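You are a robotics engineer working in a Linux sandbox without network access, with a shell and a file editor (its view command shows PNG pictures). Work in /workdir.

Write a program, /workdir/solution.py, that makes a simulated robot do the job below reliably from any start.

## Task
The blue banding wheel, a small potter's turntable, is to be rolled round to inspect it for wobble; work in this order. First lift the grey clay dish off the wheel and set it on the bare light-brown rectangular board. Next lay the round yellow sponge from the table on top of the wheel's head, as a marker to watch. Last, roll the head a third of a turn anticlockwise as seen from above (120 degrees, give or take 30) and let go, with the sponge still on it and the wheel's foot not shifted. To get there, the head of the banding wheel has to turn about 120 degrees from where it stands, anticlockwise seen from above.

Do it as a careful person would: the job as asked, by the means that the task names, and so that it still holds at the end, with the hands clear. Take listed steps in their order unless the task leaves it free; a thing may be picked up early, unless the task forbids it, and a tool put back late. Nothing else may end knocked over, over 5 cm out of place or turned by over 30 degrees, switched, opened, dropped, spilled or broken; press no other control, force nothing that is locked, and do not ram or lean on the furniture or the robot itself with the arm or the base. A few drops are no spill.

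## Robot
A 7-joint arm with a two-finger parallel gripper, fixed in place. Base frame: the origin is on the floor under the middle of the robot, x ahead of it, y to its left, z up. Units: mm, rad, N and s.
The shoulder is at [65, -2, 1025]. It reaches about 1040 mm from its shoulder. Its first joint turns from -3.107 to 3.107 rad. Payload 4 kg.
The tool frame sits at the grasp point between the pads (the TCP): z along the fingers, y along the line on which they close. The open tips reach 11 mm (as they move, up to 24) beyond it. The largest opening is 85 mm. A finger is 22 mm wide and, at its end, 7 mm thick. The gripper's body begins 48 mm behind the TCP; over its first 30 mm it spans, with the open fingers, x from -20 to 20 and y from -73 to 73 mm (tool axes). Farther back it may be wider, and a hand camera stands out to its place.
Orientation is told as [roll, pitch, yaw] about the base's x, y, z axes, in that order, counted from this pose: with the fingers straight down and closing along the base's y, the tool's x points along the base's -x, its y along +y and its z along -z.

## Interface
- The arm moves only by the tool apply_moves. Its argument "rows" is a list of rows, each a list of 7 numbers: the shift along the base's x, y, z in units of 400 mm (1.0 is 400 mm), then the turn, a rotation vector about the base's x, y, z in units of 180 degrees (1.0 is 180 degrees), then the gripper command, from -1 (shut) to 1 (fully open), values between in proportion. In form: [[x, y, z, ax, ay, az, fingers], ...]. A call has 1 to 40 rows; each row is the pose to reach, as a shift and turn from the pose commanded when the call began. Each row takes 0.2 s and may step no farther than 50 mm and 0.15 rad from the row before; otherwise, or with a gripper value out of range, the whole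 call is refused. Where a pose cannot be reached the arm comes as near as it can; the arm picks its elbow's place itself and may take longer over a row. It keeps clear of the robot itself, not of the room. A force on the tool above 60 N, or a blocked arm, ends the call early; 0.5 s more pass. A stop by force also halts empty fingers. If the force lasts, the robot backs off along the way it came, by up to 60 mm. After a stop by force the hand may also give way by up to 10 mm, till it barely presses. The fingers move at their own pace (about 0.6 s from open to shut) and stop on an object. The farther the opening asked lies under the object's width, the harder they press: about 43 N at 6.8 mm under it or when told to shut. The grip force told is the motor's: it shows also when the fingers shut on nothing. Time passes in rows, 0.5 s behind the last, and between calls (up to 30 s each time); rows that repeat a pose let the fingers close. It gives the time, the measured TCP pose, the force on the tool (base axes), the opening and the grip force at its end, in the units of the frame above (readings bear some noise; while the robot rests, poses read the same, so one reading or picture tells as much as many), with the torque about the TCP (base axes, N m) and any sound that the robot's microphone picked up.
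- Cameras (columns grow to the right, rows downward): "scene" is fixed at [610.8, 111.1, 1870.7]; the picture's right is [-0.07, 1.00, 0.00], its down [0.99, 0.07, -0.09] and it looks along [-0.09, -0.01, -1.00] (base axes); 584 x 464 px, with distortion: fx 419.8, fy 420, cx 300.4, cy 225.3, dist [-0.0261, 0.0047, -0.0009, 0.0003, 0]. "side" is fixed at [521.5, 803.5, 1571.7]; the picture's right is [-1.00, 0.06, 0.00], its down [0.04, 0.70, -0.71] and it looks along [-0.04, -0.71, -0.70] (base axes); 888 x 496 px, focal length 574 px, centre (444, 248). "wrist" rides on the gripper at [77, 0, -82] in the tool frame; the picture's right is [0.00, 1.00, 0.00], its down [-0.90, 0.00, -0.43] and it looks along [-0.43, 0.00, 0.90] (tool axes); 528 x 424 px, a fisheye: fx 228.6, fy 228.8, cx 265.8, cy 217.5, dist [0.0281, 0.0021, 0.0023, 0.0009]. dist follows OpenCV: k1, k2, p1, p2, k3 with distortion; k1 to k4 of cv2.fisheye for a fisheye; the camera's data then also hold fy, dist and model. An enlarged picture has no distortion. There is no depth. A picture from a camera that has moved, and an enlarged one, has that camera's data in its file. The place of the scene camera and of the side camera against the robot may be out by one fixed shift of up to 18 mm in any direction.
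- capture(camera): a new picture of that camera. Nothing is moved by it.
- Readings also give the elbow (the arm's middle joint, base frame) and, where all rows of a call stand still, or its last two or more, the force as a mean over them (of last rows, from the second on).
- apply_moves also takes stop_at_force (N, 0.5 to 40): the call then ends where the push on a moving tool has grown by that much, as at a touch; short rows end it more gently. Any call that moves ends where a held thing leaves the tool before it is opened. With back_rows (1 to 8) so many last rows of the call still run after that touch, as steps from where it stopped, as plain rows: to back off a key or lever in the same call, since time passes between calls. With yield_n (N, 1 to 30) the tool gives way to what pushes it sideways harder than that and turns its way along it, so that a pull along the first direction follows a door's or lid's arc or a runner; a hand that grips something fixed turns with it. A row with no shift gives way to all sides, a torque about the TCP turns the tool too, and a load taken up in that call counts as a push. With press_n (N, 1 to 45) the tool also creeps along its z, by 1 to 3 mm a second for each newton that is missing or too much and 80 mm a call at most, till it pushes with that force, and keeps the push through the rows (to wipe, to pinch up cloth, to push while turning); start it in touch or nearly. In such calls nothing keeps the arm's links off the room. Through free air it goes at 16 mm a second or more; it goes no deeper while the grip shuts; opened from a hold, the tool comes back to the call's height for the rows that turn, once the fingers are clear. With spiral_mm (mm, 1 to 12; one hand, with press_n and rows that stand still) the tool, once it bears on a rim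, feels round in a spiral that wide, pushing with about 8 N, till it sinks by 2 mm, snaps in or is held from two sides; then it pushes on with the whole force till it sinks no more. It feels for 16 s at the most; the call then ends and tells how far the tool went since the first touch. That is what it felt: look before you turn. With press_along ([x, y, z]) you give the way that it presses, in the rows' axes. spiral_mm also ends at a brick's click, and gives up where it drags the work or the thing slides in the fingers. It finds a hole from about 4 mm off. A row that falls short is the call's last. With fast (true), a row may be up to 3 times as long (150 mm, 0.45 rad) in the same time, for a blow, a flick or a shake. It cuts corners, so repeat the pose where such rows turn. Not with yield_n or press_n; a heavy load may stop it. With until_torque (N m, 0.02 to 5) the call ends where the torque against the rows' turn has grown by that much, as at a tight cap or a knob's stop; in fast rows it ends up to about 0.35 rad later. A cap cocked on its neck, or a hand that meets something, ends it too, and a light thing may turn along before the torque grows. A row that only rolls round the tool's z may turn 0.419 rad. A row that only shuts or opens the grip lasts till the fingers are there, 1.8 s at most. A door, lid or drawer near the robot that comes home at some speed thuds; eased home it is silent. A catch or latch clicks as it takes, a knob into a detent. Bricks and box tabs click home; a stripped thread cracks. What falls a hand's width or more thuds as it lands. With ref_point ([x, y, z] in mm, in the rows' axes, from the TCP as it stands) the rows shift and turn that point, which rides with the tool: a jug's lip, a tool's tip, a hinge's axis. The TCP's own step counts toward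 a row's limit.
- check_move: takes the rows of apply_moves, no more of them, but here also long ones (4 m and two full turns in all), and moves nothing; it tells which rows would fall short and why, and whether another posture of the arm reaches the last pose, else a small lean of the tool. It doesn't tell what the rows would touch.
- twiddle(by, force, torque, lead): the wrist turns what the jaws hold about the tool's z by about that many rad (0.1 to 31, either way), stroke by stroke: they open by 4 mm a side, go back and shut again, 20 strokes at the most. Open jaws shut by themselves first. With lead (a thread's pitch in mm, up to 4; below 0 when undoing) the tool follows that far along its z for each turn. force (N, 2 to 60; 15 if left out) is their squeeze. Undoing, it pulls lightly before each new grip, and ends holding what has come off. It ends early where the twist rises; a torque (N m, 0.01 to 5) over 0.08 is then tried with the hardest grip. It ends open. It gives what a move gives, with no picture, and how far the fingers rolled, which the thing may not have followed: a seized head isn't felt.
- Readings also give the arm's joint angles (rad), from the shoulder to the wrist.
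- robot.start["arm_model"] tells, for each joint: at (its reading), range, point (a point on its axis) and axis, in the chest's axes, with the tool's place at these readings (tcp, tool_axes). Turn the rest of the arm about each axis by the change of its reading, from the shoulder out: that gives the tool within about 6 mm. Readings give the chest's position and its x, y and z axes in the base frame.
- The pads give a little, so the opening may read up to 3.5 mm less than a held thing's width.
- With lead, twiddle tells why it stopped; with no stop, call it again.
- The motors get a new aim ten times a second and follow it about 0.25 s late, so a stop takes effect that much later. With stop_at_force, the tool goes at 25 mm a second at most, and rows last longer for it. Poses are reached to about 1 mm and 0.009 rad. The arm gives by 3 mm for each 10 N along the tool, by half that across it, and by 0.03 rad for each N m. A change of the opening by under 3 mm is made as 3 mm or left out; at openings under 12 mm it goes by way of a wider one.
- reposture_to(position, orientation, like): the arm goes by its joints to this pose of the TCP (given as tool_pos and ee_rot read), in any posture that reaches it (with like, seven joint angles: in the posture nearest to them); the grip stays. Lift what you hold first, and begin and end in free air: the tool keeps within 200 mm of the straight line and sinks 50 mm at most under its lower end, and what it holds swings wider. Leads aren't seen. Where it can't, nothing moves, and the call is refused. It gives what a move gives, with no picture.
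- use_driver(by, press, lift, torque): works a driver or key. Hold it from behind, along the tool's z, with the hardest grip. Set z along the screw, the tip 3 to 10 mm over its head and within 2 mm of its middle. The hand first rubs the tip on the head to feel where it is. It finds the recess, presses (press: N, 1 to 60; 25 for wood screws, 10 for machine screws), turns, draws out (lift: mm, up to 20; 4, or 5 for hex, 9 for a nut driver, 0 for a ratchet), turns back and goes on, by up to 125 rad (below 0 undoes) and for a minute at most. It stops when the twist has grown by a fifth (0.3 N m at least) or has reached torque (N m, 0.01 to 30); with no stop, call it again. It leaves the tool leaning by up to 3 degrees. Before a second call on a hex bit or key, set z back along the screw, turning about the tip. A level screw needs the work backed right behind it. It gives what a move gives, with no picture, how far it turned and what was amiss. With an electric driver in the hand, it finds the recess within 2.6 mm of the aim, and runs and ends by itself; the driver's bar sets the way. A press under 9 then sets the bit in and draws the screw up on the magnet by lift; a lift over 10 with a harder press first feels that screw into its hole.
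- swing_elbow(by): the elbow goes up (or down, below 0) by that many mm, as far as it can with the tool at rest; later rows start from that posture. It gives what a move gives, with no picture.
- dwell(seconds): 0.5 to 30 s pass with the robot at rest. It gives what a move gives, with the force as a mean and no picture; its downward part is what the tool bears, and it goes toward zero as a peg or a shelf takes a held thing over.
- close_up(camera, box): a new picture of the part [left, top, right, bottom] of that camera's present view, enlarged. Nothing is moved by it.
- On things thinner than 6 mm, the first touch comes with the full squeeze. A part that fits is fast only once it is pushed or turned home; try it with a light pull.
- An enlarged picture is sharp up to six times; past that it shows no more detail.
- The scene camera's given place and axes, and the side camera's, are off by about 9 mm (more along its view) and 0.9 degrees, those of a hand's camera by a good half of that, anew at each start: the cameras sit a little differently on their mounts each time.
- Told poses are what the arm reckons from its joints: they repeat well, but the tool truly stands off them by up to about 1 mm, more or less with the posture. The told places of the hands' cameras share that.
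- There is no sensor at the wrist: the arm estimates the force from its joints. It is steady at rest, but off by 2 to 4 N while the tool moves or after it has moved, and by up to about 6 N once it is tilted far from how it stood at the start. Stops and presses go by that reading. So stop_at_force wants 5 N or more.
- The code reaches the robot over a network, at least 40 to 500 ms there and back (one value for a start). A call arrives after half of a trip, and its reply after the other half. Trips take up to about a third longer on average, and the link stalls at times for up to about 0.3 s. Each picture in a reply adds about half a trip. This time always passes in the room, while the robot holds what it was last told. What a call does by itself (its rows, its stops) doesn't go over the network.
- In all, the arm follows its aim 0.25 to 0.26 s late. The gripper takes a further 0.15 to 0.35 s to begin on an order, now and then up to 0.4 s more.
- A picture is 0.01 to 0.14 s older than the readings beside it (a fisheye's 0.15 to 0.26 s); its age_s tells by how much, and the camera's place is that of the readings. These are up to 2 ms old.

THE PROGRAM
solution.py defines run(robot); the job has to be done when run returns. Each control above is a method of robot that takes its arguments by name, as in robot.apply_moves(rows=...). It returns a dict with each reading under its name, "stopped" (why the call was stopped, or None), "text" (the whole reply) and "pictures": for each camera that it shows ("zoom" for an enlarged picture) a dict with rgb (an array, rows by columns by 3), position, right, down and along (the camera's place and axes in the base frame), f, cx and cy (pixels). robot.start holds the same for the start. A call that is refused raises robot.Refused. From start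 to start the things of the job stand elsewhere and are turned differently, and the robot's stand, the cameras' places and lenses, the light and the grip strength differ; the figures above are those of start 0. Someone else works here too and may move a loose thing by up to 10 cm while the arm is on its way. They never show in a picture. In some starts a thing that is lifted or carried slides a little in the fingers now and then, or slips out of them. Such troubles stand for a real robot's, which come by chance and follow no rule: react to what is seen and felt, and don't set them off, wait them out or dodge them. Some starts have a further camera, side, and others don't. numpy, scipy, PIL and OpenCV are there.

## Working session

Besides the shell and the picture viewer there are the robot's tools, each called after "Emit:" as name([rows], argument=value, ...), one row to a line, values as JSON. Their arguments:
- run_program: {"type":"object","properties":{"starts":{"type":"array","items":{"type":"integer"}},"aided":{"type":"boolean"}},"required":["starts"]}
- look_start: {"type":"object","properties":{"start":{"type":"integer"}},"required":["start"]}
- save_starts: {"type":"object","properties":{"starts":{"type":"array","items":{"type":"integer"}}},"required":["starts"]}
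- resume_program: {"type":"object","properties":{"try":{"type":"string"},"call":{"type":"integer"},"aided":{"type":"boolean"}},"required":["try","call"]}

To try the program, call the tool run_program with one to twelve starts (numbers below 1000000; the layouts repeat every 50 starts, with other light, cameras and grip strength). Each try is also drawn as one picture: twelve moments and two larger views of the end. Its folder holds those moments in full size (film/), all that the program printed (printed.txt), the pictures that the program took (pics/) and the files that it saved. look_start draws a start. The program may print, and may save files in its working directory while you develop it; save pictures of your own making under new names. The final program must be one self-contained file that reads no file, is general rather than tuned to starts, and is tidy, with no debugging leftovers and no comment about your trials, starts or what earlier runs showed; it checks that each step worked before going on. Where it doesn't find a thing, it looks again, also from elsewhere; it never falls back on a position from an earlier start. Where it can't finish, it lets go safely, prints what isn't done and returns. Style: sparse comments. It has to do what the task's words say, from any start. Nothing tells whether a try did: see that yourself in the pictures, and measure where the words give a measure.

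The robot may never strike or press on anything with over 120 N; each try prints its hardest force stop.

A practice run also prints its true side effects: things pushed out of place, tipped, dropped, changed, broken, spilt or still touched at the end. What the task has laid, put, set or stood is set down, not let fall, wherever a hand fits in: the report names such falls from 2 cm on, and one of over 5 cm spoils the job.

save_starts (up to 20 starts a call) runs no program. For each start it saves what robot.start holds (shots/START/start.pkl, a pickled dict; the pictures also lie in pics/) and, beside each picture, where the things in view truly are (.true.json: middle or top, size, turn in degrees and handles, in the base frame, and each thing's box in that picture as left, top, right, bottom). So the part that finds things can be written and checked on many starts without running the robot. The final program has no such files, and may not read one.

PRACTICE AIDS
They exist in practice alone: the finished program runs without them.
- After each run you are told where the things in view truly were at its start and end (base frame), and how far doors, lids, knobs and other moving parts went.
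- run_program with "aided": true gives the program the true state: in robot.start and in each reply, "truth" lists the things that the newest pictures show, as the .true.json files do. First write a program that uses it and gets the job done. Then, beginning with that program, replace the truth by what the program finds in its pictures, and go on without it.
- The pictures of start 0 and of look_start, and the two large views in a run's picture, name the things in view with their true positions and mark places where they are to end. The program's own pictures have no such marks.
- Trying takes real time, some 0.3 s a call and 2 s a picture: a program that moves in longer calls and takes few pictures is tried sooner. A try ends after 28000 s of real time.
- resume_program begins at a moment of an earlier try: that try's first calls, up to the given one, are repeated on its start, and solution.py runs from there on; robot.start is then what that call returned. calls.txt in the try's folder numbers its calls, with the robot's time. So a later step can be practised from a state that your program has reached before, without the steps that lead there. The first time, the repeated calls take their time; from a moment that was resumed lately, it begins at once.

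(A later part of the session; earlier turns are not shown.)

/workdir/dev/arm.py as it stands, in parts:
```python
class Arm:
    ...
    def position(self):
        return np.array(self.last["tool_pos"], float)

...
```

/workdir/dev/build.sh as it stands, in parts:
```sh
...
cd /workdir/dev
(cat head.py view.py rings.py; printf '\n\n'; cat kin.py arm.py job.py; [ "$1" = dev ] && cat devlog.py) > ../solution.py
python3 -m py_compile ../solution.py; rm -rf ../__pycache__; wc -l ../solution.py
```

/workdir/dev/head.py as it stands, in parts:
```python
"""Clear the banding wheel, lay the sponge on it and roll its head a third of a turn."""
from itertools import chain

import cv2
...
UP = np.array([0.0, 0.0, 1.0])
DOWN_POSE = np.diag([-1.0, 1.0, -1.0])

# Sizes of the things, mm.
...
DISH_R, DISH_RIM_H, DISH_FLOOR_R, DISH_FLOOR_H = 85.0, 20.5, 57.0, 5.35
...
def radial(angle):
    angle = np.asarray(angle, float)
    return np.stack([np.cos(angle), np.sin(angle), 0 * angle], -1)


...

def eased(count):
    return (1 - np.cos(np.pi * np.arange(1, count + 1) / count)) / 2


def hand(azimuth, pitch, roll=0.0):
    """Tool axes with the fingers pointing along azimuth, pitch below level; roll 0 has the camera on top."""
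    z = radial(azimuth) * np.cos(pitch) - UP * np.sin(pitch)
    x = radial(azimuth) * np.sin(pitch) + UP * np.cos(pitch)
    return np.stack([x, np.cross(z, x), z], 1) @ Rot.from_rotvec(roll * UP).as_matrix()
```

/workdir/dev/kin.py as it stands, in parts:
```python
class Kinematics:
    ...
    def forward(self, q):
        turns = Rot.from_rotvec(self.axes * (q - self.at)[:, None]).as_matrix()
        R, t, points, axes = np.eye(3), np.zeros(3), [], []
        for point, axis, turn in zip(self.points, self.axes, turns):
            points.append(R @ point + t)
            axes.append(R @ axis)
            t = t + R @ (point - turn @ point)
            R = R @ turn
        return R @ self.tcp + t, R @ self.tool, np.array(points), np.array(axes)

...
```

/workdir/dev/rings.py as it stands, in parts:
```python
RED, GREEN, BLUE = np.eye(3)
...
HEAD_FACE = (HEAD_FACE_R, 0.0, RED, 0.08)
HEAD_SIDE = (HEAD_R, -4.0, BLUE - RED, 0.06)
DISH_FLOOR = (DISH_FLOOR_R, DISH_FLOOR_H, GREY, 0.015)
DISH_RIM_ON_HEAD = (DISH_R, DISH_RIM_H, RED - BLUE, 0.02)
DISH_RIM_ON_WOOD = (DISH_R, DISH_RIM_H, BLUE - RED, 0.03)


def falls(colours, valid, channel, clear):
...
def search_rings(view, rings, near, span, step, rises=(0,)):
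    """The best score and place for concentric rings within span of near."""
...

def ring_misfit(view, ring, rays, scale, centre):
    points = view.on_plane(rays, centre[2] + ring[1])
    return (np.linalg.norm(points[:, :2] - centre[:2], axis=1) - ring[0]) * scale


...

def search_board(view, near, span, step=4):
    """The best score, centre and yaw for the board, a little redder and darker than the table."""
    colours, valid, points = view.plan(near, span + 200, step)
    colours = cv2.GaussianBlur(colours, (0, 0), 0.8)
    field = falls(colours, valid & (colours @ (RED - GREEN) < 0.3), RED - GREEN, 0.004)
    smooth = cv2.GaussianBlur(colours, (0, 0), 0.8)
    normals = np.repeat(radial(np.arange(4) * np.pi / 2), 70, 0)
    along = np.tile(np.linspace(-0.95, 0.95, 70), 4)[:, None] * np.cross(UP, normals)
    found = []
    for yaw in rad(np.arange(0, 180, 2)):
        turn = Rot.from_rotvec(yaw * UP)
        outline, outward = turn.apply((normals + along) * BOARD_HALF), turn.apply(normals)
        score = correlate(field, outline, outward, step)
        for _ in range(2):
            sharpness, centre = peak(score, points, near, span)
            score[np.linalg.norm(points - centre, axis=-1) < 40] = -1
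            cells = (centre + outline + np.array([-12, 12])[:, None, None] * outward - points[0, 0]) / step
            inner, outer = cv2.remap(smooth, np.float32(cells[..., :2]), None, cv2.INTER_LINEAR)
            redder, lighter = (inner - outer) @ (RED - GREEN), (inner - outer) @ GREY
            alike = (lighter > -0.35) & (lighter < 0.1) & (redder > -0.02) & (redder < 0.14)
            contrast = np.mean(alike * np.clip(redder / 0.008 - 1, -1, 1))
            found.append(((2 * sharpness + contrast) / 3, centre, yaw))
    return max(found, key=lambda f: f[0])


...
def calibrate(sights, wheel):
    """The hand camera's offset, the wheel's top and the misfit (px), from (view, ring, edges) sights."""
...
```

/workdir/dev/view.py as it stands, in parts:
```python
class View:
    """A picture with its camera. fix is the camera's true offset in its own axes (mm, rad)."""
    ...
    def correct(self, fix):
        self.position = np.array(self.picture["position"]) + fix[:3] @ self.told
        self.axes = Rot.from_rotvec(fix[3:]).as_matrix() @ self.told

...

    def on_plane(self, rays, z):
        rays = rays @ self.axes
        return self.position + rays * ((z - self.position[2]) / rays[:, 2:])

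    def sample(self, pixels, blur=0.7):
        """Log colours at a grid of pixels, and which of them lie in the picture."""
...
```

```bash
cd /workdir; ls runs/007_start18 | head -40; grep -v '^       T' runs/007_start13/log.txt | cut -c1-170 | head -90
```

```text
calls.txt
film
film.png
log.txt
p002.pkl
p004.pkl
p005.pkl
p007.pkl
p008.pkl
p010.pkl
p011.pkl
p013.pkl
p014.pkl
p015.pkl
p016.pkl
p018.pkl
p019.pkl
p022.pkl
p031.pkl
p032.pkl
p034.pkl
p035.pkl
p038.pkl
p048.pkl
p050.pkl
p051.pkl
p054.pkl
p063.pkl
p065.pkl
p066.pkl
p069.pkl
p078.pkl
p079.pkl
p082.pkl
p088.pkl
p096.pkl
p097.pkl
p098.pkl
p100.pkl
p103.pkl
1 apply_moves 3 {} t 1.4 [370.3, 68.0, 1163.3] [0.002, -0.002, -0.005] F [0.2, 0.2, 0.0] gap 85.2 0.0 q [2.0, -0.37, 1.29, 1.5, 0.36, 1.73, 2.47]   
2 capture {'camera': 'scene'}
    search_rings -> (0.57, [747.0, 311.39, 864.8])
3 reposture_to 0 {} t 14.4 [581.0, 236.5, 1125.3] [0.0, 0.613, -2.718] F [1.3, 0.3, -1.0] gap 85.2 0.2 q [0.41, 0.2, -0.02, 1.55, 0.0, 0.77, -0.0]   
4 capture {'camera': 'wrist'}
    search_rings -> (0.60, [727.0, 319.39, 879.8])
    fit_ring -> (0.99, [726.84, 318.68, 879.54], (arr(119, 3), arr(119,)))
    ** wheel_in -> [726.84, 318.68, 879.54]
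5 close_up {'camera': 'wrist', 'box': [142, 49, 372, 279]}
    fit_ring -> (1.00, [725.59, 317.48, 884.01], (arr(120, 3), arr(120,)))
    search_rings -> (0.65, [726.84, 318.68, 879.54])
    fit_ring -> (1.00, [725.94, 317.26, 883.92], (arr(120, 3), arr(120,)))
6 reposture_to 0 {} t 23.8 [647.5, 261.7, 1018.9] [0.611, 0.003, -0.951] F [0.3, -0.1, 2.6] gap 85.2 0.1 q [0.01, 0.51, -0.51, 1.53, 0.2, 0.56, 1.66]   
7 capture {'camera': 'wrist'}
    search_rings -> (0.43, [726.84, 312.68, 879.54])
    fit_ring -> (0.61, [726.06, 313.09, 881.25], (arr(73, 3), arr(73,)))
    ** wheel_in -> [726.06, 313.09, 881.25]
8 close_up {'camera': 'wrist', 'box': [148, 73, 378, 303]}
    fit_ring -> (0.57, [726.5, 312.8, 883.39], (arr(69, 3), arr(69,)))
    search_rings -> (0.46, [726.06, 313.09, 881.25])
    fit_ring -> (0.99, [726.97, 312.76, 881.87], (arr(119, 3), arr(119,)))
9 reposture_to 0 {} t 33.4 [629.9, 295.8, 1020.4] [0.002, 0.608, -2.96] F [0.4, -0.7, 1.1] gap 85.2 0.1 q [0.73, 0.47, 0.22, 1.52, 0.21, 0.6, -0.52]   
10 capture {'camera': 'wrist'}
    search_rings -> (0.55, [726.06, 317.09, 881.25])
    fit_ring -> (1.00, [726.2, 317.54, 882.02], (arr(120, 3), arr(120,)))
    ** wheel_in -> [726.2, 317.54, 882.02]
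11 close_up {'camera': 'wrist', 'box': [147, 67, 377, 297]}
    fit_ring -> (1.00, [725.9, 316.96, 883.57], (arr(120, 3), arr(120,)))
    search_rings -> (0.69, [725.2, 317.54, 882.02])
    fit_ring -> (1.00, [725.81, 316.46, 883.44], (arr(120, 3), arr(120,)))
12 reposture_to 0 {} t 39.0 [685.8, 228.6, 1021.8] [-0.614, 0.002, 2.714] F [0.0, -1.5, 1.7] gap 85.2 0.0 q [0.04, 0.65, -0.14, 1.2, -0.51, 1.0, -0.35]   
13 capture {'camera': 'wrist'}
    search_rings -> (0.42, [730.2, 315.54, 882.02])
    fit_ring -> (0.57, [729.39, 313.81, 882.87], (arr(68, 3), arr(68,)))
    ** wheel_in -> [729.39, 313.81, 882.87]
14 close_up {'camera': 'wrist', 'box': [152, 66, 382, 296]}
    fit_ring -> (0.63, [728.83, 313.53, 884.68], (arr(76, 3), arr(76,)))
    search_rings -> (0.48, [729.39, 313.81, 882.87])
    fit_ring -> (1.00, [728.89, 313.04, 885.64], (arr(120, 3), arr(120,)))
    calibrate -> ([-2.06, -4.14, 5.36, 0.0, -0.01, 0.0], [730.0, 315.76, 878.56], 0.31)
    ** measure_wheel -> [730.0, 315.76, 878.56]
15 capture {'camera': 'scene'}
    search_board -> (0.75, [387.0, 202.39, 785.56], 0.10)
    ** dish_azimuth -> -0.55
    ** dish_azimuth -> -0.55
16 reposture_to 0 {} t 58.6 [636.9, 373.0, 1008.7] [-0.696, 0.002, 1.012] F [0.1, 0.9, -0.9] gap 85.2 0.1 q [0.78, 0.88, -0.24, 0.87, -2.25, -1.41, -0.06]   
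17 capture {'camera': 'wrist'}
    search_rings -> (0.43, [708.0, 315.76, 874.56])
    fit_ring -> (0.23, [706.03, 318.81, 884.0], (arr(27, 3), arr(27,)))
18 close_up {'camera': 'wrist', 'box': [162, 66, 392, 296]}
    fit_ring -> (0.25, [701.46, 320.26, 892.67], (arr(30, 3), arr(30,)))
    ** inspect_dish -> ([701.46, 320.26, 892.67], View)
    ** dish_azimuth -> -0.55
19 reposture_to 0 {} t 62.8 [576.3, 397.8, 998.4] [-1.028, 0.001, 1.018] F [-2.1, -0.1, 0.8] gap 85.2 0.2 q [0.96, 0.9, -0.25, 1.12, -1.92, -1.5, -0.46]   
20 apply_moves 1 {} t 64.5 [576.0, 397.0, 974.0] [-1.033, 0.0, 1.016] F [-1.1, 0.7, -1.0] gap 17.9 0.1 q [0.96, 0.93, -0.24, 1.14, -1.91, -1.48, -0.51]   
21 capture {'camera': 'wrist'}
    search_rings -> (0.48, [697.46, 314.26, 892.67])
22 apply_moves 2 {} t 66.8 [605.4, 380.2, 938.8] [-1.033, 0.0, 1.016] F [-1.6, -0.3, 1.1] gap 17.9 0.0 q [0.91, 0.98, -0.23, 1.17, -1.88, -1.4, -0.55]   
23 apply_moves 6 {'stop_at_force': 8} t 69.2 [627.5, 366.3, 922.2] [-1.024, 0.002, 1.023] F [-1.8, -1.3, 0.0] gap 17.9 0.1 q [0.87, 1.0, -0.22, 1.18, -1.86, -1.35, -0.55]
24 apply_moves 3 {} t 71.3 [627.3, 366.5, 922.6] [-1.024, 0.0, 1.023] F [-1.7, -1.3, 0.0] gap 0.0 32.0 q [0.87, 0.99, -0.22, 1.18, -1.86, -1.35, -0.55]   
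    ** pick_dish -> False
25 apply_moves 3 {} t 73.3 [627.3, 366.5, 922.6] [-1.024, 0.0, 1.023] F [-1.8, -1.2, 0.0] gap 17.9 0.1 q [0.87, 0.99, -0.22, 1.18, -1.86, -1.35, -0.55]   
26 apply_moves 6 {} t 75.7 [594.1, 386.2, 945.9] [-1.024, 0.0, 1.023] F [0.1, -0.5, -2.9] gap 17.9 0.1 q [0.92, 0.96, -0.24, 1.18, -1.89, -1.42, -0.54]   
27 apply_moves 3 {} t 77.2 [594.2, 386.2, 998.4] [-1.023, 0.0, 1.023] F [-2.3, 1.2, -1.1] gap 17.9 0.1 q [0.92, 0.9, -0.25, 1.13, -1.91, -1.47, -0.44]   
28 apply_moves 3 {} t 79.6 [594.2, 386.2, 998.5] [-1.025, 0.002, 1.023] F [-2.0, 1.0, -0.9] gap 84.8 0.0 q [0.92, 0.9, -0.25, 1.13, -1.91, -1.47, -0.44]   
29 reposture_to 0 {} t 81.8 [608.5, 377.8, 1022.9] [-0.702, 0.003, 1.014] F [-1.8, -1.2, -3.4] gap 84.8 0.1 q [0.81, 0.83, -0.24, 0.93, -2.26, -1.44, -0.1]   
30 capture {'camera': 'wrist'}
    search_rings -> (0.29, [703.46, 314.26, 884.67])
    ** inspect_dish -> None
31 capture {'camera': 'scene'}
    search_rings -> (0.39, [924.0, -330.61, 781.56])
    search_rings -> (0.79, [746.0, 311.76, 878.56])
32 reposture_to 0 {} t 85.5 [653.0, 368.8, 1007.9] [-0.693, 0.004, 1.015] F [-2.2, -0.5, -1.6] gap 84.8 0.0 q [0.75, 0.9, -0.24, 0.82, -2.25, -1.41, -0.02]   
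33 capture {'camera': 'wrist'}
    search_rings -> (0.45, [730.0, 313.76, 874.56])
    fit_ring -> (1.00, [729.57, 314.08, 877.65], (arr(120, 3), arr(120,)))
34 close_up {'camera': 'wrist', 'box': [160, 66, 390, 296]}
    fit_ring -> (0.99, [729.52, 314.47, 877.6], (arr(119, 3), arr(119,)))
    fit_ring -> (1.00, [728.98, 314.57, 878.56], (arr(120, 3), arr(120,)))
    ** inspect_dish -> ([728.98, 314.57, 878.56], View)
    ** dish_azimuth -> -0.55
35 reposture_to 0 {} t 89.5 [603.3, 391.9, 998.5] [-1.031, 0.0, 1.018] F [-1.8, -1.5, -1.2] gap 84.8 0.1 q [0.92, 0.92, -0.24, 1.07, -1.91, -1.48, -0.42]   
36 apply_moves 2 {} t 91.5 [603.9, 391.6, 959.1] [-1.03, 0.002, 1.016] F [-3.2, -1.1, 0.2] gap 17.6 0.0 q [0.92, 0.97, -0.23, 1.11, -1.9, -1.44, -0.49]   
37 capture {'camera': 'wrist'}
    search_rings -> (0.61, [730.98, 312.57, 878.56])
38 apply_moves 2 {} t 93.6 [632.9, 374.5, 924.9] [-1.03, 0.002, 1.016] F [-1.2, 0.1, 0.9] gap 17.6 0.0 q [0.88, 1.02, -0.22, 1.12, -1.87, -1.37, -0.52]   
39 apply_moves 7 {'stop_at_force': 8} t 96.2 [655.5, 359.8, 909.0] [-1.03, 0.002, 1.016] F [-1.2, 0.2, 0.6] gap 17.6 0.0 q [0.84, 1.04, -0.21, 1.12, -1.85, -1.32, -0.52] 
40 apply_moves 3 {} t 98.2 [655.3, 360.1, 910.1] [-1.045, -0.009, 1.016] F [-1.8, -0.2, 1.2] gap 4.4 37.0 q [0.85, 1.04, -0.2, 1.14, -1.83, -1.32, -0.55]   
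    ** pick_dish -> True
41 apply_moves 4 {} t 100.1 [654.9, 360.3, 942.0] [-1.021, -0.009, 1.016] F [0.7, 0.3, -3.9] gap 4.0 36.7 q [0.83, 0.99, -0.22, 1.11, -1.86, -1.34, -0.48]   
```

```bash
cd /workdir; awk '/^[0-9]+ (capture|close_up)/{print $1,$2,$3,$4} /T clay dish|T head/{print}' runs/007_start18/log.txt | paste -sd' ' | sed 's/ \([0-9]* c[al]\)/\n\1/g' | cut -c1-200; cat runs/007_start18/calls.txt | sed -n 40,60p | cut -c1-200; ls runs/007_start18/ | tail -20; cat runs/007_start18/printed.txt
```

```text
2 capture {'camera': 'scene'}        T clay dish [795.0, 365.0, 892.0] 0        T head of the banding wheel [795.0, 365.0, 871.0] -0.0
4 capture {'camera': 'wrist'}        T clay dish [795.0, 365.0, 892.0] 0        T head of the banding wheel [795.0, 365.0, 871.0] -0.0
5 close_up {'camera': 'wrist',        T clay dish [795.0, 365.0, 892.0] 0        T head of the banding wheel [795.0, 365.0, 871.0] -0.0
7 capture {'camera': 'wrist'}        T clay dish [795.0, 365.0, 892.0] 0        T head of the banding wheel [795.0, 365.0, 871.0] -0.0
8 close_up {'camera': 'wrist',        T clay dish [795.0, 365.0, 892.0] 0        T head of the banding wheel [795.0, 365.0, 871.0] -0.0
10 capture {'camera': 'wrist'}        T clay dish [795.0, 365.0, 892.0] 0        T head of the banding wheel [795.0, 365.0, 871.0] -0.0
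11 close_up {'camera': 'wrist',        T clay dish [795.0, 365.0, 892.0] 0        T head of the banding wheel [795.0, 365.0, 871.0] -0.0
13 capture {'camera': 'wrist'}        T clay dish [795.0, 365.0, 892.0] 0        T head of the banding wheel [795.0, 365.0, 871.0] -0.0
14 close_up {'camera': 'wrist',        T clay dish [795.0, 365.0, 892.0] 0        T head of the banding wheel [795.0, 365.0, 871.0] -0.0
15 capture {'camera': 'scene'}        T clay dish [795.0, 365.0, 892.0] 0        T head of the banding wheel [795.0, 365.0, 871.0] -0.0
16 capture {'camera': 'side'}        T clay dish [795.0, 365.0, 892.0] 0        T head of the banding wheel [795.0, 365.0, 871.0] -0.0
18 capture {'camera': 'wrist'}        T clay dish [795.0, 365.0, 892.0] 0        T head of the banding wheel [795.0, 365.0, 871.0] -0.0
19 close_up {'camera': 'wrist',        T clay dish [795.0, 365.0, 892.0] 0        T head of the banding wheel [795.0, 365.0, 871.0] -0.0
22 capture {'camera': 'wrist'}        T clay dish [795.0, 365.0, 892.0] 0        T head of the banding wheel [795.0, 365.0, 871.0] -0.0
31 capture {'camera': 'wrist'}        T clay dish [795.0, 365.0, 892.0] 0        T head of the banding wheel [795.0, 365.0, 871.0] -0.0
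32 capture {'camera': 'scene'}        T clay dish [795.0, 365.0, 892.0] 0        T head of the banding wheel [795.0, 365.0, 871.0] -0.0
34 capture {'camera': 'wrist'}        T clay dish [795.0, 365.0, 892.0] 0        T head of the banding wheel [795.0, 365.0, 871.0] -0.0
35 close_up {'camera': 'wrist',        T clay dish [795.0, 365.0, 892.0] 0        T head of the banding wheel [795.0, 365.0, 871.0] -0.0
38 capture {'camera': 'wrist'}        T clay dish [795.0, 365.0, 892.0] 0        T head of the banding wheel [795.0, 365.0, 871.0] -0.0
48 capture {'camera': 'scene'}        T clay dish [603.0, 215.0, 797.0] 6        T head of the banding wheel [795.0, 365.0, 871.0] 60.1
50 capture {'camera': 'wrist'}        T clay dish [603.0, 215.0, 797.0] 6        T head of the banding wheel [795.0, 365.0, 871.0] 60.1
51 close_up {'camera': 'wrist',        T clay dish [603.0, 215.0, 797.0] 6        T head of the banding wheel [795.0, 365.0, 871.0] 60.1
54 capture {'camera': 'wrist'}        T clay dish [603.0, 215.0, 797.0] 6        T head of the banding wheel [795.0, 365.0, 871.0] 60.1
63 capture {'camera': 'scene'}        T clay dish [627.0, 103.0, 792.0] 0        T head of the banding wheel [795.0, 365.0, 871.0] 60.1
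65 capture {'camera': 'wrist'}        T clay dish [627.0, 103.0, 792.0] 0        T head of the banding wheel [795.0, 365.0, 871.0] 60.1
66 close_up {'camera': 'wrist',        T clay dish [627.0, 103.0, 792.0] 0        T head of the banding wheel [795.0, 365.0, 871.0] 60.1
69 capture {'camera': 'wrist'}        T clay dish [627.0, 103.0, 792.0] 0        T head of the banding wheel [795.0, 365.0, 871.0] 60.1
78 capture {'camera': 'wrist'}        T clay dish [715.0, 109.0, 792.0] 0        T head of the banding wheel [795.0, 365.0, 871.0] 60.1
79 close_up {'camera': 'wrist',        T clay dish [715.0, 109.0, 792.0] 0        T head of the banding wheel [795.0, 365.0, 871.0] 60.1
82 capture {'camera': 'wrist'}        T clay dish [715.0, 109.0, 792.0] 0        T head of the banding wheel [795.0, 365.0, 871.0] 60.1
88 capture {'camera': 'wrist'}        T clay dish [429.0, 146.0, 915.0] 8        T head of the banding wheel [795.0, 365.0, 871.0] 60.1
96 capture {'camera': 'wrist'}        T clay dish [423.0, 148.0, 799.0] 0        T head of the banding wheel [795.0, 365.0, 871.0] 60.1
97 close_up {'camera': 'wrist',        T clay dish [423.0, 148.0, 799.0] 0        T head of the banding wheel [795.0, 365.0, 871.0] 60.1
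98 capture {'camera': 'scene'}        T clay dish [423.0, 148.0, 799.0] 0        T head of the banding wheel [795.0, 365.0, 871.0] 60.1
100 capture {'camera': 'wrist'}        T clay dish [423.0, 148.0, 799.0] 0        T head of the banding wheel [795.0, 365.0, 871.0] 60.1
103 capture {'camera': 'wrist'}        T clay dish [423.0, 148.0, 799.0] 0        T head of the banding wheel [795.0, 365.0, 871.0] 60.1
108 capture {'camera': 'wrist'}        T clay dish [423.0, 148.0, 799.0] 0        T head of the banding wheel [795.0, 365.0, 871.0] 60.1
114 capture {'camera': 'wrist'}        T clay dish [423.0, 148.0, 799.0] 0        T head of the banding wheel [795.0, 365.0, 871.0] 60.1
124 capture {'camera': 'wrist'}        T clay dish [423.0, 148.0, 799.0] 0        T head of the banding wheel [795.0, 365.0, 871.0] 179.1
40 77.1 s apply_moves
41 78.9 s apply_moves
42 80.3 s apply_moves
43 83.8 s apply_moves
44 85.3 s apply_moves
45 87.3 s apply_moves
46 88.3 s apply_moves
47 90.5 s apply_moves
48 90.6 s capture
49 92.6 s reposture_to
50 92.7 s capture
51 93.2 s close_up
52 95.8 s reposture_to
53 97.6 s apply_moves
54 97.7 s capture
55 98.8 s apply_moves
56 100.8 s apply_moves
57 102.4 s apply_moves
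58 105.8 s apply_moves
59 107.4 s apply_moves
60 109.2 s apply_moves
p054.pkl
p063.pkl
p065.pkl
p066.pkl
p069.pkl
p078.pkl
p079.pkl
p082.pkl
p088.pkl
p096.pkl
p097.pkl
p098.pkl
p100.pkl
p103.pkl
p108.pkl
p114.pkl
p124.pkl
pics
printed.txt
solution.py
STOP 43 stopped in row 15: the held thing left the tool; the commanded pose is now the measured one
STOP 58 stopped in row 14: the held thing left the tool; the commanded pose is now the measured one
The head has turned by 113 degrees.
calls 124
```

View /workdir/runs/007_start18/film.png

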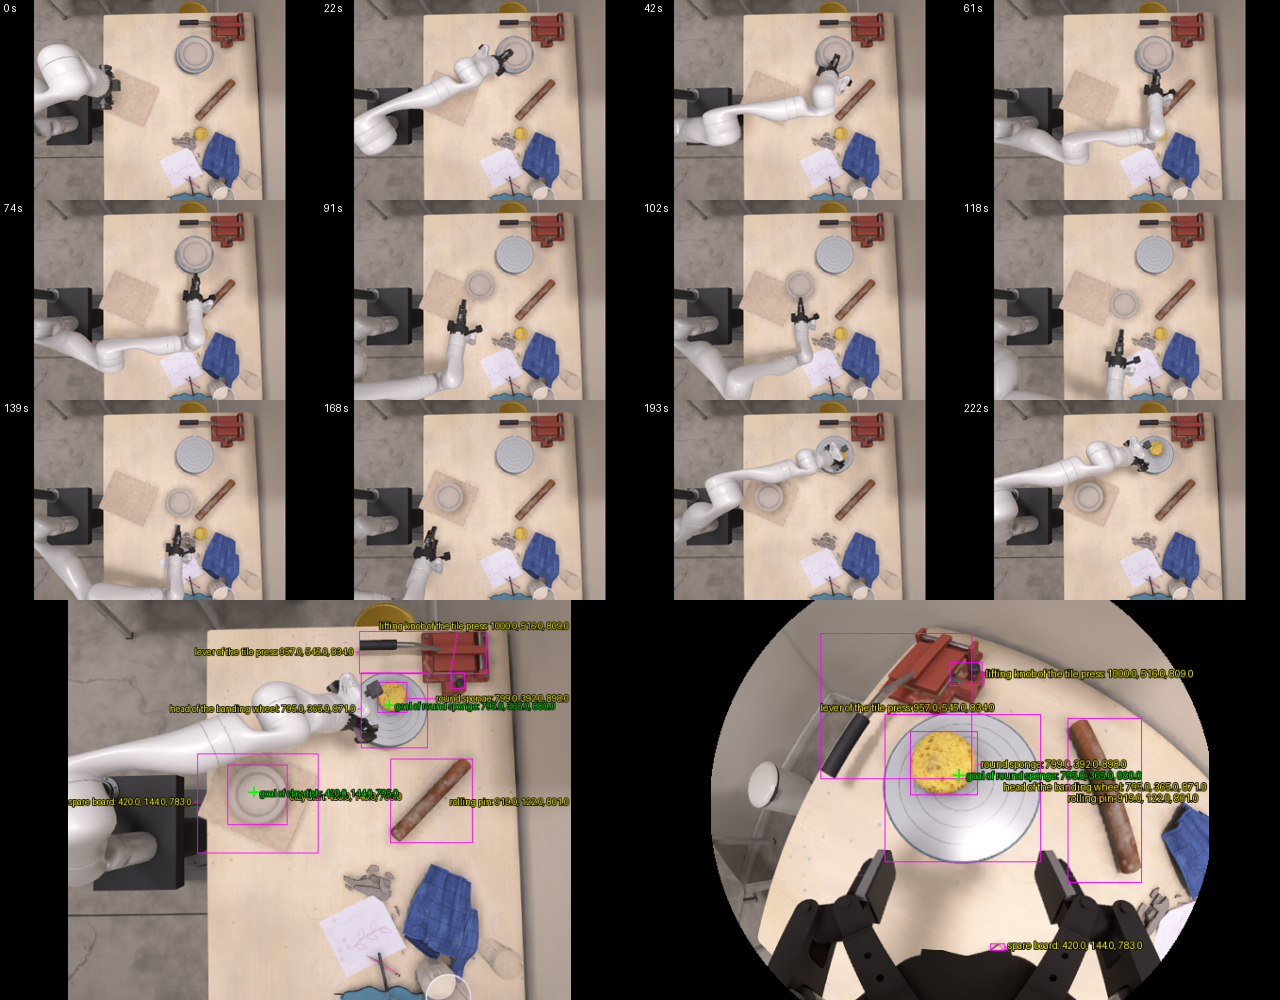

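```bash
cd /workdir; for s in 13 14 15 16 17 18 19; do echo "== $s"; grep -E 'T round sponge|T banding wheel.*880|\*\* sponge_in|\*\* wheel_in|measure_wheel|T head' runs/007_start$s/log.txt | awk '/T round/{s=$0} /T banding/{w=$0} /T head/{h=$NF} /\*\*/{print $0, "|", s, w, h}' | sed 's/  */ /g' | tail -6 | cut -c1-190; done
```

```text
== 13
 ** measure_wheel -> [730.0, 315.76, 878.56] | T round sponge [781.0, -120.0, 798.0] T banding wheel [728.0, 315.0, 880.0] -0.0
 ** sponge_in -> [784.29, -119.16, 796.56] | T round sponge [781.0, -120.0, 798.0] T banding wheel [728.0, 315.0, 880.0] 0.5
 ** wheel_in -> [730.21, 316.04, 878.56] | T round sponge [750.0, 302.0, 898.0] T banding wheel [728.0, 315.0, 880.0] 0.5
 ** sponge_in -> [753.59, 303.75, 896.56] | T round sponge [750.0, 302.0, 898.0] T banding wheel [728.0, 315.0, 880.0] 0.5
 ** wheel_in -> [730.26, 316.04, 878.56] | T round sponge [727.0, 341.0, 898.0] T banding wheel [728.0, 315.0, 880.0] 121.9
 ** sponge_in -> [731.1, 342.34, 896.56] | T round sponge [727.0, 341.0, 898.0] T banding wheel [728.0, 315.0, 880.0] 121.9
== 14
 ** measure_wheel -> [689.69, 364.75, 879.71] | T round sponge [831.0, -70.0, 798.0] T banding wheel [691.0, 365.0, 880.0] -0.0
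 ** sponge_in -> [831.43, -68.88, 797.71] | T round sponge [831.0, -70.0, 798.0] T banding wheel [691.0, 365.0, 880.0] 0.9
 ** wheel_in -> [690.18, 364.84, 879.71] | T round sponge [713.0, 353.0, 898.0] T banding wheel [691.0, 365.0, 880.0] 0.9
 ** sponge_in -> [712.75, 354.03, 897.71] | T round sponge [713.0, 353.0, 898.0] T banding wheel [691.0, 365.0, 880.0] 0.9
 ** wheel_in -> [689.68, 365.27, 879.71] | T round sponge [692.0, 390.0, 898.0] T banding wheel [691.0, 365.0, 880.0] 116.6
 ** sponge_in -> [691.93, 390.86, 897.71] | T round sponge [692.0, 390.0, 898.0] T banding wheel [691.0, 365.0, 880.0] 116.6
== 15
 ** measure_wheel -> [526.01, 363.01, 879.15] | T round sponge [781.0, -70.0, 798.0] T banding wheel [525.0, 365.0, 880.0] -0.0
 ** sponge_in -> [783.65, -70.48, 797.15] | T round sponge [781.0, -70.0, 798.0] T banding wheel [525.0, 365.0, 880.0] 1.2
 ** wheel_in -> [526.08, 363.55, 879.15] | T round sponge [550.0, 353.0, 898.0] T banding wheel [525.0, 365.0, 880.0] 1.2
 ** sponge_in -> [551.55, 352.68, 897.15] | T round sponge [550.0, 353.0, 898.0] T banding wheel [525.0, 365.0, 880.0] 1.2
 ** wheel_in -> [526.19, 363.6, 879.15] | T round sponge [524.0, 392.0, 898.0] T banding wheel [525.0, 365.0, 880.0] 119.3
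 ** sponge_in -> [526.52, 392.03, 897.15] | T round sponge [524.0, 392.0, 898.0] T banding wheel [525.0, 365.0, 880.0] 119.3
== 16
 ** measure_wheel -> [627.64, 364.04, 879.71] | T round sponge [881.0, -70.0, 798.0] T banding wheel [631.0, 365.0, 880.0] -0.0
 ** sponge_in -> [879.13, -69.37, 797.71] | T round sponge [881.0, -70.0, 798.0] T banding wheel [631.0, 365.0, 880.0] -0.1
 ** wheel_in -> [627.43, 364.09, 879.71] | T round sponge [654.0, 354.0, 898.0] T banding wheel [631.0, 365.0, 880.0] -0.1
 ** sponge_in -> [651.71, 354.35, 897.71] | T round sponge [654.0, 354.0, 898.0] T banding wheel [631.0, 365.0, 880.0] -0.1
 ** wheel_in -> [627.69, 364.11, 879.71] | T round sponge [631.0, 391.0, 898.0] T banding wheel [631.0, 365.0, 880.0] 114.0
 ** sponge_in -> [629.15, 390.57, 897.71] | T round sponge [631.0, 391.0, 898.0] T banding wheel [631.0, 365.0, 880.0] 114.0
== 17
 ** measure_wheel -> [758.87, 365.49, 877.85] | T round sponge [781.0, -70.0, 798.0] T banding wheel [756.0, 365.0, 880.0] 0.0
 ** sponge_in -> [784.84, -70.38, 795.85] | T round sponge [781.0, -70.0, 798.0] T banding wheel [756.0, 365.0, 880.0] -2.4
 ** wheel_in -> [759.02, 365.79, 877.85] | T round sponge [778.0, 353.0, 898.0] T banding wheel [756.0, 365.0, 880.0] -2.4
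 ** sponge_in -> [781.58, 354.55, 895.85] | T round sponge [778.0, 353.0, 898.0] T banding wheel [756.0, 365.0, 880.0] -2.4
 ** wheel_in -> [758.94, 365.8, 877.85] | T round sponge [756.0, 389.0, 898.0] T banding wheel [756.0, 365.0, 880.0] 116.2
 ** sponge_in -> [760.58, 390.59, 895.85] | T round sponge [756.0, 389.0, 898.0] T banding wheel [756.0, 365.0, 880.0] 116.2
== 18
 ** measure_wheel -> [796.78, 362.59, 878.73] | T round sponge [831.0, -70.0, 798.0] T banding wheel [795.0, 365.0, 880.0] -0.0
 ** sponge_in -> [834.29, -72.11, 796.73] | T round sponge [831.0, -70.0, 798.0] T banding wheel [795.0, 365.0, 880.0] 60.1
 ** wheel_in -> [797.67, 363.18, 878.73] | T round sponge [817.0, 348.0, 898.0] T banding wheel [795.0, 365.0, 880.0] 60.1
 ** sponge_in -> [821.05, 347.17, 896.73] | T round sponge [817.0, 348.0, 898.0] T banding wheel [795.0, 365.0, 880.0] 60.1
 ** wheel_in -> [796.82, 364.45, 878.73] | T round sponge [799.0, 392.0, 898.0] T banding wheel [795.0, 365.0, 880.0] 179.1
 ** sponge_in -> [802.39, 392.53, 896.73] | T round sponge [799.0, 392.0, 898.0] T banding wheel [795.0, 365.0, 880.0] 179.1
== 19
 ** measure_wheel -> [881.99, 316.35, 878.08] | T round sponge [881.0, -120.0, 798.0] T banding wheel [881.0, 315.0, 880.0] -0.0
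 ** sponge_in -> [884.14, -117.47, 796.08] | T round sponge [881.0, -120.0, 798.0] T banding wheel [881.0, 315.0, 880.0] -0.4
 ** wheel_in -> [882.43, 317.18, 878.08] | T round sponge [902.0, 301.0, 898.0] T banding wheel [881.0, 315.0, 880.0] -0.4
 ** sponge_in -> [904.55, 303.81, 896.08] | T round sponge [902.0, 301.0, 898.0] T banding wheel [881.0, 315.0, 880.0] -0.4
 ** wheel_in -> [880.91, 318.0, 878.08] | T round sponge [883.0, 340.0, 898.0] T banding wheel [881.0, 315.0, 880.0] 119.8
 ** sponge_in -> [884.13, 343.13, 896.08] | T round sponge [883.0, 340.0, 898.0] T banding wheel [881.0, 315.0, 880.0] 119.8
```

```bash
cd /workdir; ls shots | sort -n | tr '\n' ' '; python3 - <<'E'
import json,glob,collections
import numpy as np
rows=collections.defaultdict(list)
for d in sorted(glob.glob('shots/*'),key=lambda s:int(s.split('/')[1])):
    seen={}
    for f in glob.glob(d+'/pics/*.true.json'):
        j=json.load(open(f))
        things=j if isinstance(j,list) else j.get('things',j)
        for t in things:
            seen.setdefault(t['name'],t)
    print(d,[ (n,[int(v) for v in t.get('centre',t.get('top'))[:2]]) for n,t in seen.items() if n in('spare board','head of the banding wheel','round sponge','rolling pin')], len(glob.glob(d+'/pics/*.true.json')))
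    for n,t in seen.items(): rows[n].append((t.get('centre',t.get('top')),t.get('size')))
for n,v in rows.items():
    c=np.array([a for a,b in v]); print(n,len(v),c.min(0),c.max(0),v[0][1])
E
```

```text
0 1 2 3 4 5 6 7 8 9 10 11 12 13 14 15 16 17 18 19 shots/0 [('spare board', [508, 63]), ('round sponge', [881, -120]), ('head of the banding wheel', [700, 396])] 3
shots/1 [('spare board', [416, 82]), ('round sponge', [831, -70]), ('head of the banding wheel', [843, 365])] 3
shots/2 [('spare board', [531, 303]), ('round sponge', [831, -20]), ('head of the banding wheel', [810, 415])] 3
shots/3 [('spare board', [446, 73]), ('round sponge', [881, -120]), ('head of the banding wheel', [799, 315])] 3
shots/4 [('spare board', [341, 69]), ('round sponge', [781, -20]), ('head of the banding wheel', [528, 415])] 3
shots/5 [('spare board', [442, 58]), ('round sponge', [831, -120]), ('head of the banding wheel', [725, 315])] 3
shots/6 [('spare board', [401, 290]), ('round sponge', [831, -20]), ('head of the banding wheel', [737, 415])] 3
shots/7 [('spare board', [508, 128]), ('round sponge', [881, -70]), ('head of the banding wheel', [669, 365])] 3
shots/8 [('spare board', [443, -39]), ('round sponge', [831, -170]), ('head of the banding wheel', [829, 265])] 3
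shots/9 [('spare board', [343, -84]), ('round sponge', [781, -70]), ('head of the banding wheel', [525, 365])] 3
shots/10 [('spare board', [419, 2]), ('round sponge', [831, -120]), ('head of the banding wheel', [650, 390])] 3
shots/11 [('spare board', [484, 114]), ('round sponge', [831, -70]), ('head of the banding wheel', [825, 365])] 3
shots/12 [('spare board', [445, -58]), ('round sponge', [881, -70]), ('head of the banding wheel', [700, 429])] 3
shots/13 [('spare board', [370, 206]), ('round sponge', [781, -120]), ('head of the banding wheel', [728, 315])] 3
shots/14 [('spare board', [424, -51]), ('round sponge', [831, -70]), ('head of the banding wheel', [691, 365])] 3
shots/15 [('spare board', [343, 99]), ('round sponge', [781, -70]), ('head of the banding wheel', [525, 365])] 3
shots/16 [('spare board', [421, 100]), ('round sponge', [881, -70]), ('head of the banding wheel', [631, 365])] 3
shots/17 [('spare board', [445, 124]), ('round sponge', [781, -70]), ('head of the banding wheel', [756, 365])] 3
shots/18 [('spare board', [420, 144]), ('round sponge', [831, -70]), ('head of the banding wheel', [795, 365])] 3
shots/19 [('spare board', [620, 196]), ('round sponge', [881, -120]), ('head of the banding wheel', [881, 315])] 3
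clay dish 20 [525. 265. 892.] [881. 429. 892.] [170.0, 170.0, 24.0]
spare board 20 [341. -84. 783.] [620. 303. 783.] [280.0, 240.0, 7.0]
round sponge 20 [ 781. -170.  798.] [881. -20. 798.] None
banding wheel 20 [525. 265. 880.] [881. 429. 880.] [140.0, 140.0]
head of the banding wheel 20 [525. 265. 871.] [881. 429. 871.] None
clay scrap 4 [ 679. -176.  783.] [ 729. -125.  783.] [23.0, 20.0, 6.0]
```

```bash
cd /workdir/dev; cp -r /workdir/dev /tmp/dev_v1 2>/dev/null; python3 - <<'E'
import re
def sub(path, old, new):
    s=open(path).read()
    assert s.count(old)==1, (path, old, s.count(old))
    open(path,'w').write(s.replace(old,new))

sub('head.py','''DOWN_POSE = np.diag([-1.0, 1.0, -1.0])
''','''LEVEL = np.eye(3)
DOWN_POSE = np.diag([-1.0, 1.0, -1.0])
''')
sub('head.py','''def eased(count):''','''def turn_matrix(rotation_vector):
    return Rot.from_rotvec(rotation_vector).as_matrix()


def eased(count):''')
sub('head.py','Rot.from_rotvec(roll * UP).as_matrix()','turn_matrix(roll * UP)')
sub('view.py','Rot.from_rotvec(fix[3:]).as_matrix()','turn_matrix(fix[3:])')
sub('view.py','''    def on_plane(self, rays, z):
        rays = rays @ self.axes
        return self.position + rays * ((z - self.position[2]) / rays[:, 2:])

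''','')
sub('kin.py','Rot.from_rotvec(self.axes * (q - self.at)[:, None]).as_matrix()','turn_matrix(self.axes * (q - self.at)[:, None])')
s=open('rings.py').read()
a=s.index('def ring_misfit'); b=s.index('def search_board')
s=s[:a]+'''def ring_misfit(view, ring, rays, scale, centre, lean=LEVEL):
    camera, rays = (view.position - centre) @ lean, rays @ view.axes @ lean
    points = camera + rays * ((ring[1] - camera[2]) / rays[:, 2:])
    return (np.hypot(points[:, 0], points[:, 1]) - ring[0]) * scale


def fit_ring(view, ring, guess, free=2):
    """Refine the first free ones of a ring's x, y, z and two lean angles.

    Gives the share of the ring that fits, its centre, its lean and its edges."""
    def pose(x):
        x = np.r_[x, np.zeros(6 - free)]
        return guess + x[:3], turn_matrix(x[3:] / ring[0])

    outward = radial(np.linspace(0, 2 * np.pi, 120, endpoint=False))
    centre, lean = guess, LEVEL
    x = np.zeros(free)
    for reach in (8, 5, 3, 2)[free < 5:]:
        points = centre + (ring[0] * outward + ring[1] * UP) @ lean.T
        edges = view.edges(points, outward, ring[2], reach, ring[3] / 2)
        if len(edges[0]) < 20:
            return Ring(0.0, guess, LEVEL, edges)
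        fit = least_squares(lambda x: ring_misfit(view, ring, *edges, *pose(x)), x,
                            bounds=(-20, 20), loss="cauchy", f_scale=reach / 5)
        x, (centre, lean) = fit.x, pose(fit.x)
    close = np.abs(fit.fun) < 1.0
    return Ring(close.sum() / len(outward), centre, lean, [part[close] for part in edges])


'''+s[b:]
s=s.replace('''DISH_RIM_ON_WOOD = (DISH_R, DISH_RIM_H, BLUE - RED, 0.03)
''','''DISH_RIM_ON_WOOD = (DISH_R, DISH_RIM_H, BLUE - RED, 0.03)
Ring = namedtuple("Ring", "share centre lean edges")
''')
open('rings.py','w').write(s)
sub('head.py','from itertools import chain\n','from collections import namedtuple\nfrom itertools import chain\n')
E
cat > lib.py <<'E'
import pickle, numpy as np
exec(''.join(open('/workdir/dev/'+f).read()+'\n\n' for f in ('head.py','view.py','rings.py','kin.py','arm.py','job.py')))
def P(run,n): return pickle.load(open(f'/workdir/runs/{run}/p{n:03d}.pkl','rb'))
def refix(run, place, pairs=((4,5),(7,8),(10,11),(13,14))):
    sights=[]; place=np.array(place,float)
    for a,b in pairs:
        view,close=View(P(run,a)),View(P(run,b))
        _,place=search_rings(view,[HEAD_SIDE,HEAD_FACE],place,130,2,range(-25,26,5))
        place=fit_ring(view,HEAD_FACE,place,3).centre
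        sights.append((close,HEAD_FACE,fit_ring(close,HEAD_FACE,place,3).edges))
        _,dish=search_rings(view,[DISH_RIM_ON_HEAD,DISH_FLOOR],place,60,1)
        r=fit_ring(close,DISH_FLOOR,dish,3)
        if r.share>0.6: sights.append((close,DISH_FLOOR,r.edges))
    return calibrate(sights,place)
E
cat > t14.py <<'E'
from lib import *
np.set_printoptions(precision=1,suppress=True)
run='007_start18'
fix,w,m=refix(run,[795,365,880]); print(fix,w,m)
for a,b,tr in ((50,51,[603,215,785]),(65,66,[627,103,780]),(78,79,[715,109,780]),(96,97,[423,148,787]),(34,35,[795,365,880]),(10,11,[795,365,880]),(4,5,[795,365,880])):
    view,close=View(P(run,a),fix),View(P(run,b),fix)
    tr=np.array(tr,float)
    rim=DISH_RIM_ON_HEAD if tr[2]>850 else DISH_RIM_ON_WOOD
    sc,d=search_rings(view,[rim,DISH_FLOOR],tr,130,2,range(-8,17,4))
    r=fit_ring(view,DISH_FLOOR,d,3); r5=fit_ring(view,DISH_FLOOR,d,5)
    c=fit_ring(close,DISH_FLOOR,r.centre,5); c5=fit_ring(close,DISH_FLOOR,r5.centre,5)
    f=lambda r:(round(r.share,2),r.centre-tr,np.degrees(Rot.from_matrix(r.lean).as_rotvec()[:2]))
    print(a,round(sc,2),d-tr,f(r),f(r5),'\n      ',f(c),f(c5))
E
python3 t14.py
```

```text
[-0.1 -3.7 -5.5 -0.   0.   0. ] [796.8 362.6 878.7] 0.27067879081026763
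50 0.4 [ 2.  4. -8.] (np.float64(0.6), array([ 1.6, -2.7, -4.8]), array([0., 0.])) (np.float64(0.94), array([ 2.4, -1.6, -2.2]), array([-6. ,  2.1])) 
       (np.float64(0.97), array([ 1.4, -2.7, -1.3]), array([-5.7,  2.4])) (np.float64(0.96), array([ 1.4, -2.6, -1.4]), array([-5.7,  2.4]))
65 0.61 [ 0.  4. -8.] (np.float64(0.96), array([ 1.3,  1.1, -2.7]), array([0., 0.])) (np.float64(0.97), array([ 1.5,  0.3, -1.8]), array([-0.5,  0. ])) 
       (np.float64(0.98), array([ 1. , -1.7, -1.4]), array([-0.3,  0.2])) (np.float64(0.98), array([ 1. , -1.7, -1.4]), array([-0.3,  0.2]))
78 0.67 [ 2.  0. -4.] (np.float64(1.0), array([ 2.7,  0.4, -3.5]), array([0., 0.])) (np.float64(1.0), array([ 2.5, -0.3, -2.8]), array([-0.5,  0.1])) 
       (np.float64(0.98), array([ 2. , -1.1, -2.5]), array([-0.2, -0. ])) (np.float64(0.98), array([ 2. , -1.1, -2.4]), array([-0.2,  0. ]))
96 0.71 [ 2. -2.  0.] (np.float64(0.99), array([ 1.8,  0.7, -2.6]), array([0., 0.])) (np.float64(1.0), array([ 1.9,  0.1, -1.9]), array([-0.5, -0. ])) 
       (np.float64(1.0), array([ 1.3, -1.7, -1.5]), array([-0.3,  0.2])) (np.float64(1.0), array([ 1.3, -1.6, -1.5]), array([-0.3,  0.2]))
34 0.43 [ 2.  0. -4.] (np.float64(0.98), array([ 2. , -1. , -2.5]), array([0., 0.])) (np.float64(0.98), array([ 1.9, -1.2, -2.4]), array([-0.1, -0.3])) 
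       (np.float64(1.0), array([ 1.9, -2.3, -1.5]), array([ 0., -0.])) (np.float64(1.0), array([ 1.9, -2.3, -1.5]), array([-0., -0.]))
10 0.8 [ 2. -2. -4.] (np.float64(1.0), array([ 2.3, -1.9, -0.8]), array([0., 0.])) (np.float64(1.0), array([ 2.3, -2. , -0.5]), array([0.1, 0.5])) 
       (np.float64(1.0), array([ 1.9, -2.4, -1.1]), array([0.1, 0.1])) (np.float64(1.0), array([ 1.9, -2.4, -1.1]), array([0.1, 0.1]))
4 0.66 [ 4.  0. -8.] (np.float64(0.98), array([ 3.1, -1.5, -2.3]), array([0., 0.])) (np.float64(1.0), array([ 3. , -1.5, -2.1]), array([-0.2,  0.1])) 
       (np.float64(1.0), array([ 2.3, -2.2, -1.7]), array([-0., -0.])) (np.float64(1.0), array([ 2.3, -2.2, -1.6]), array([-0.,  0.]))
```

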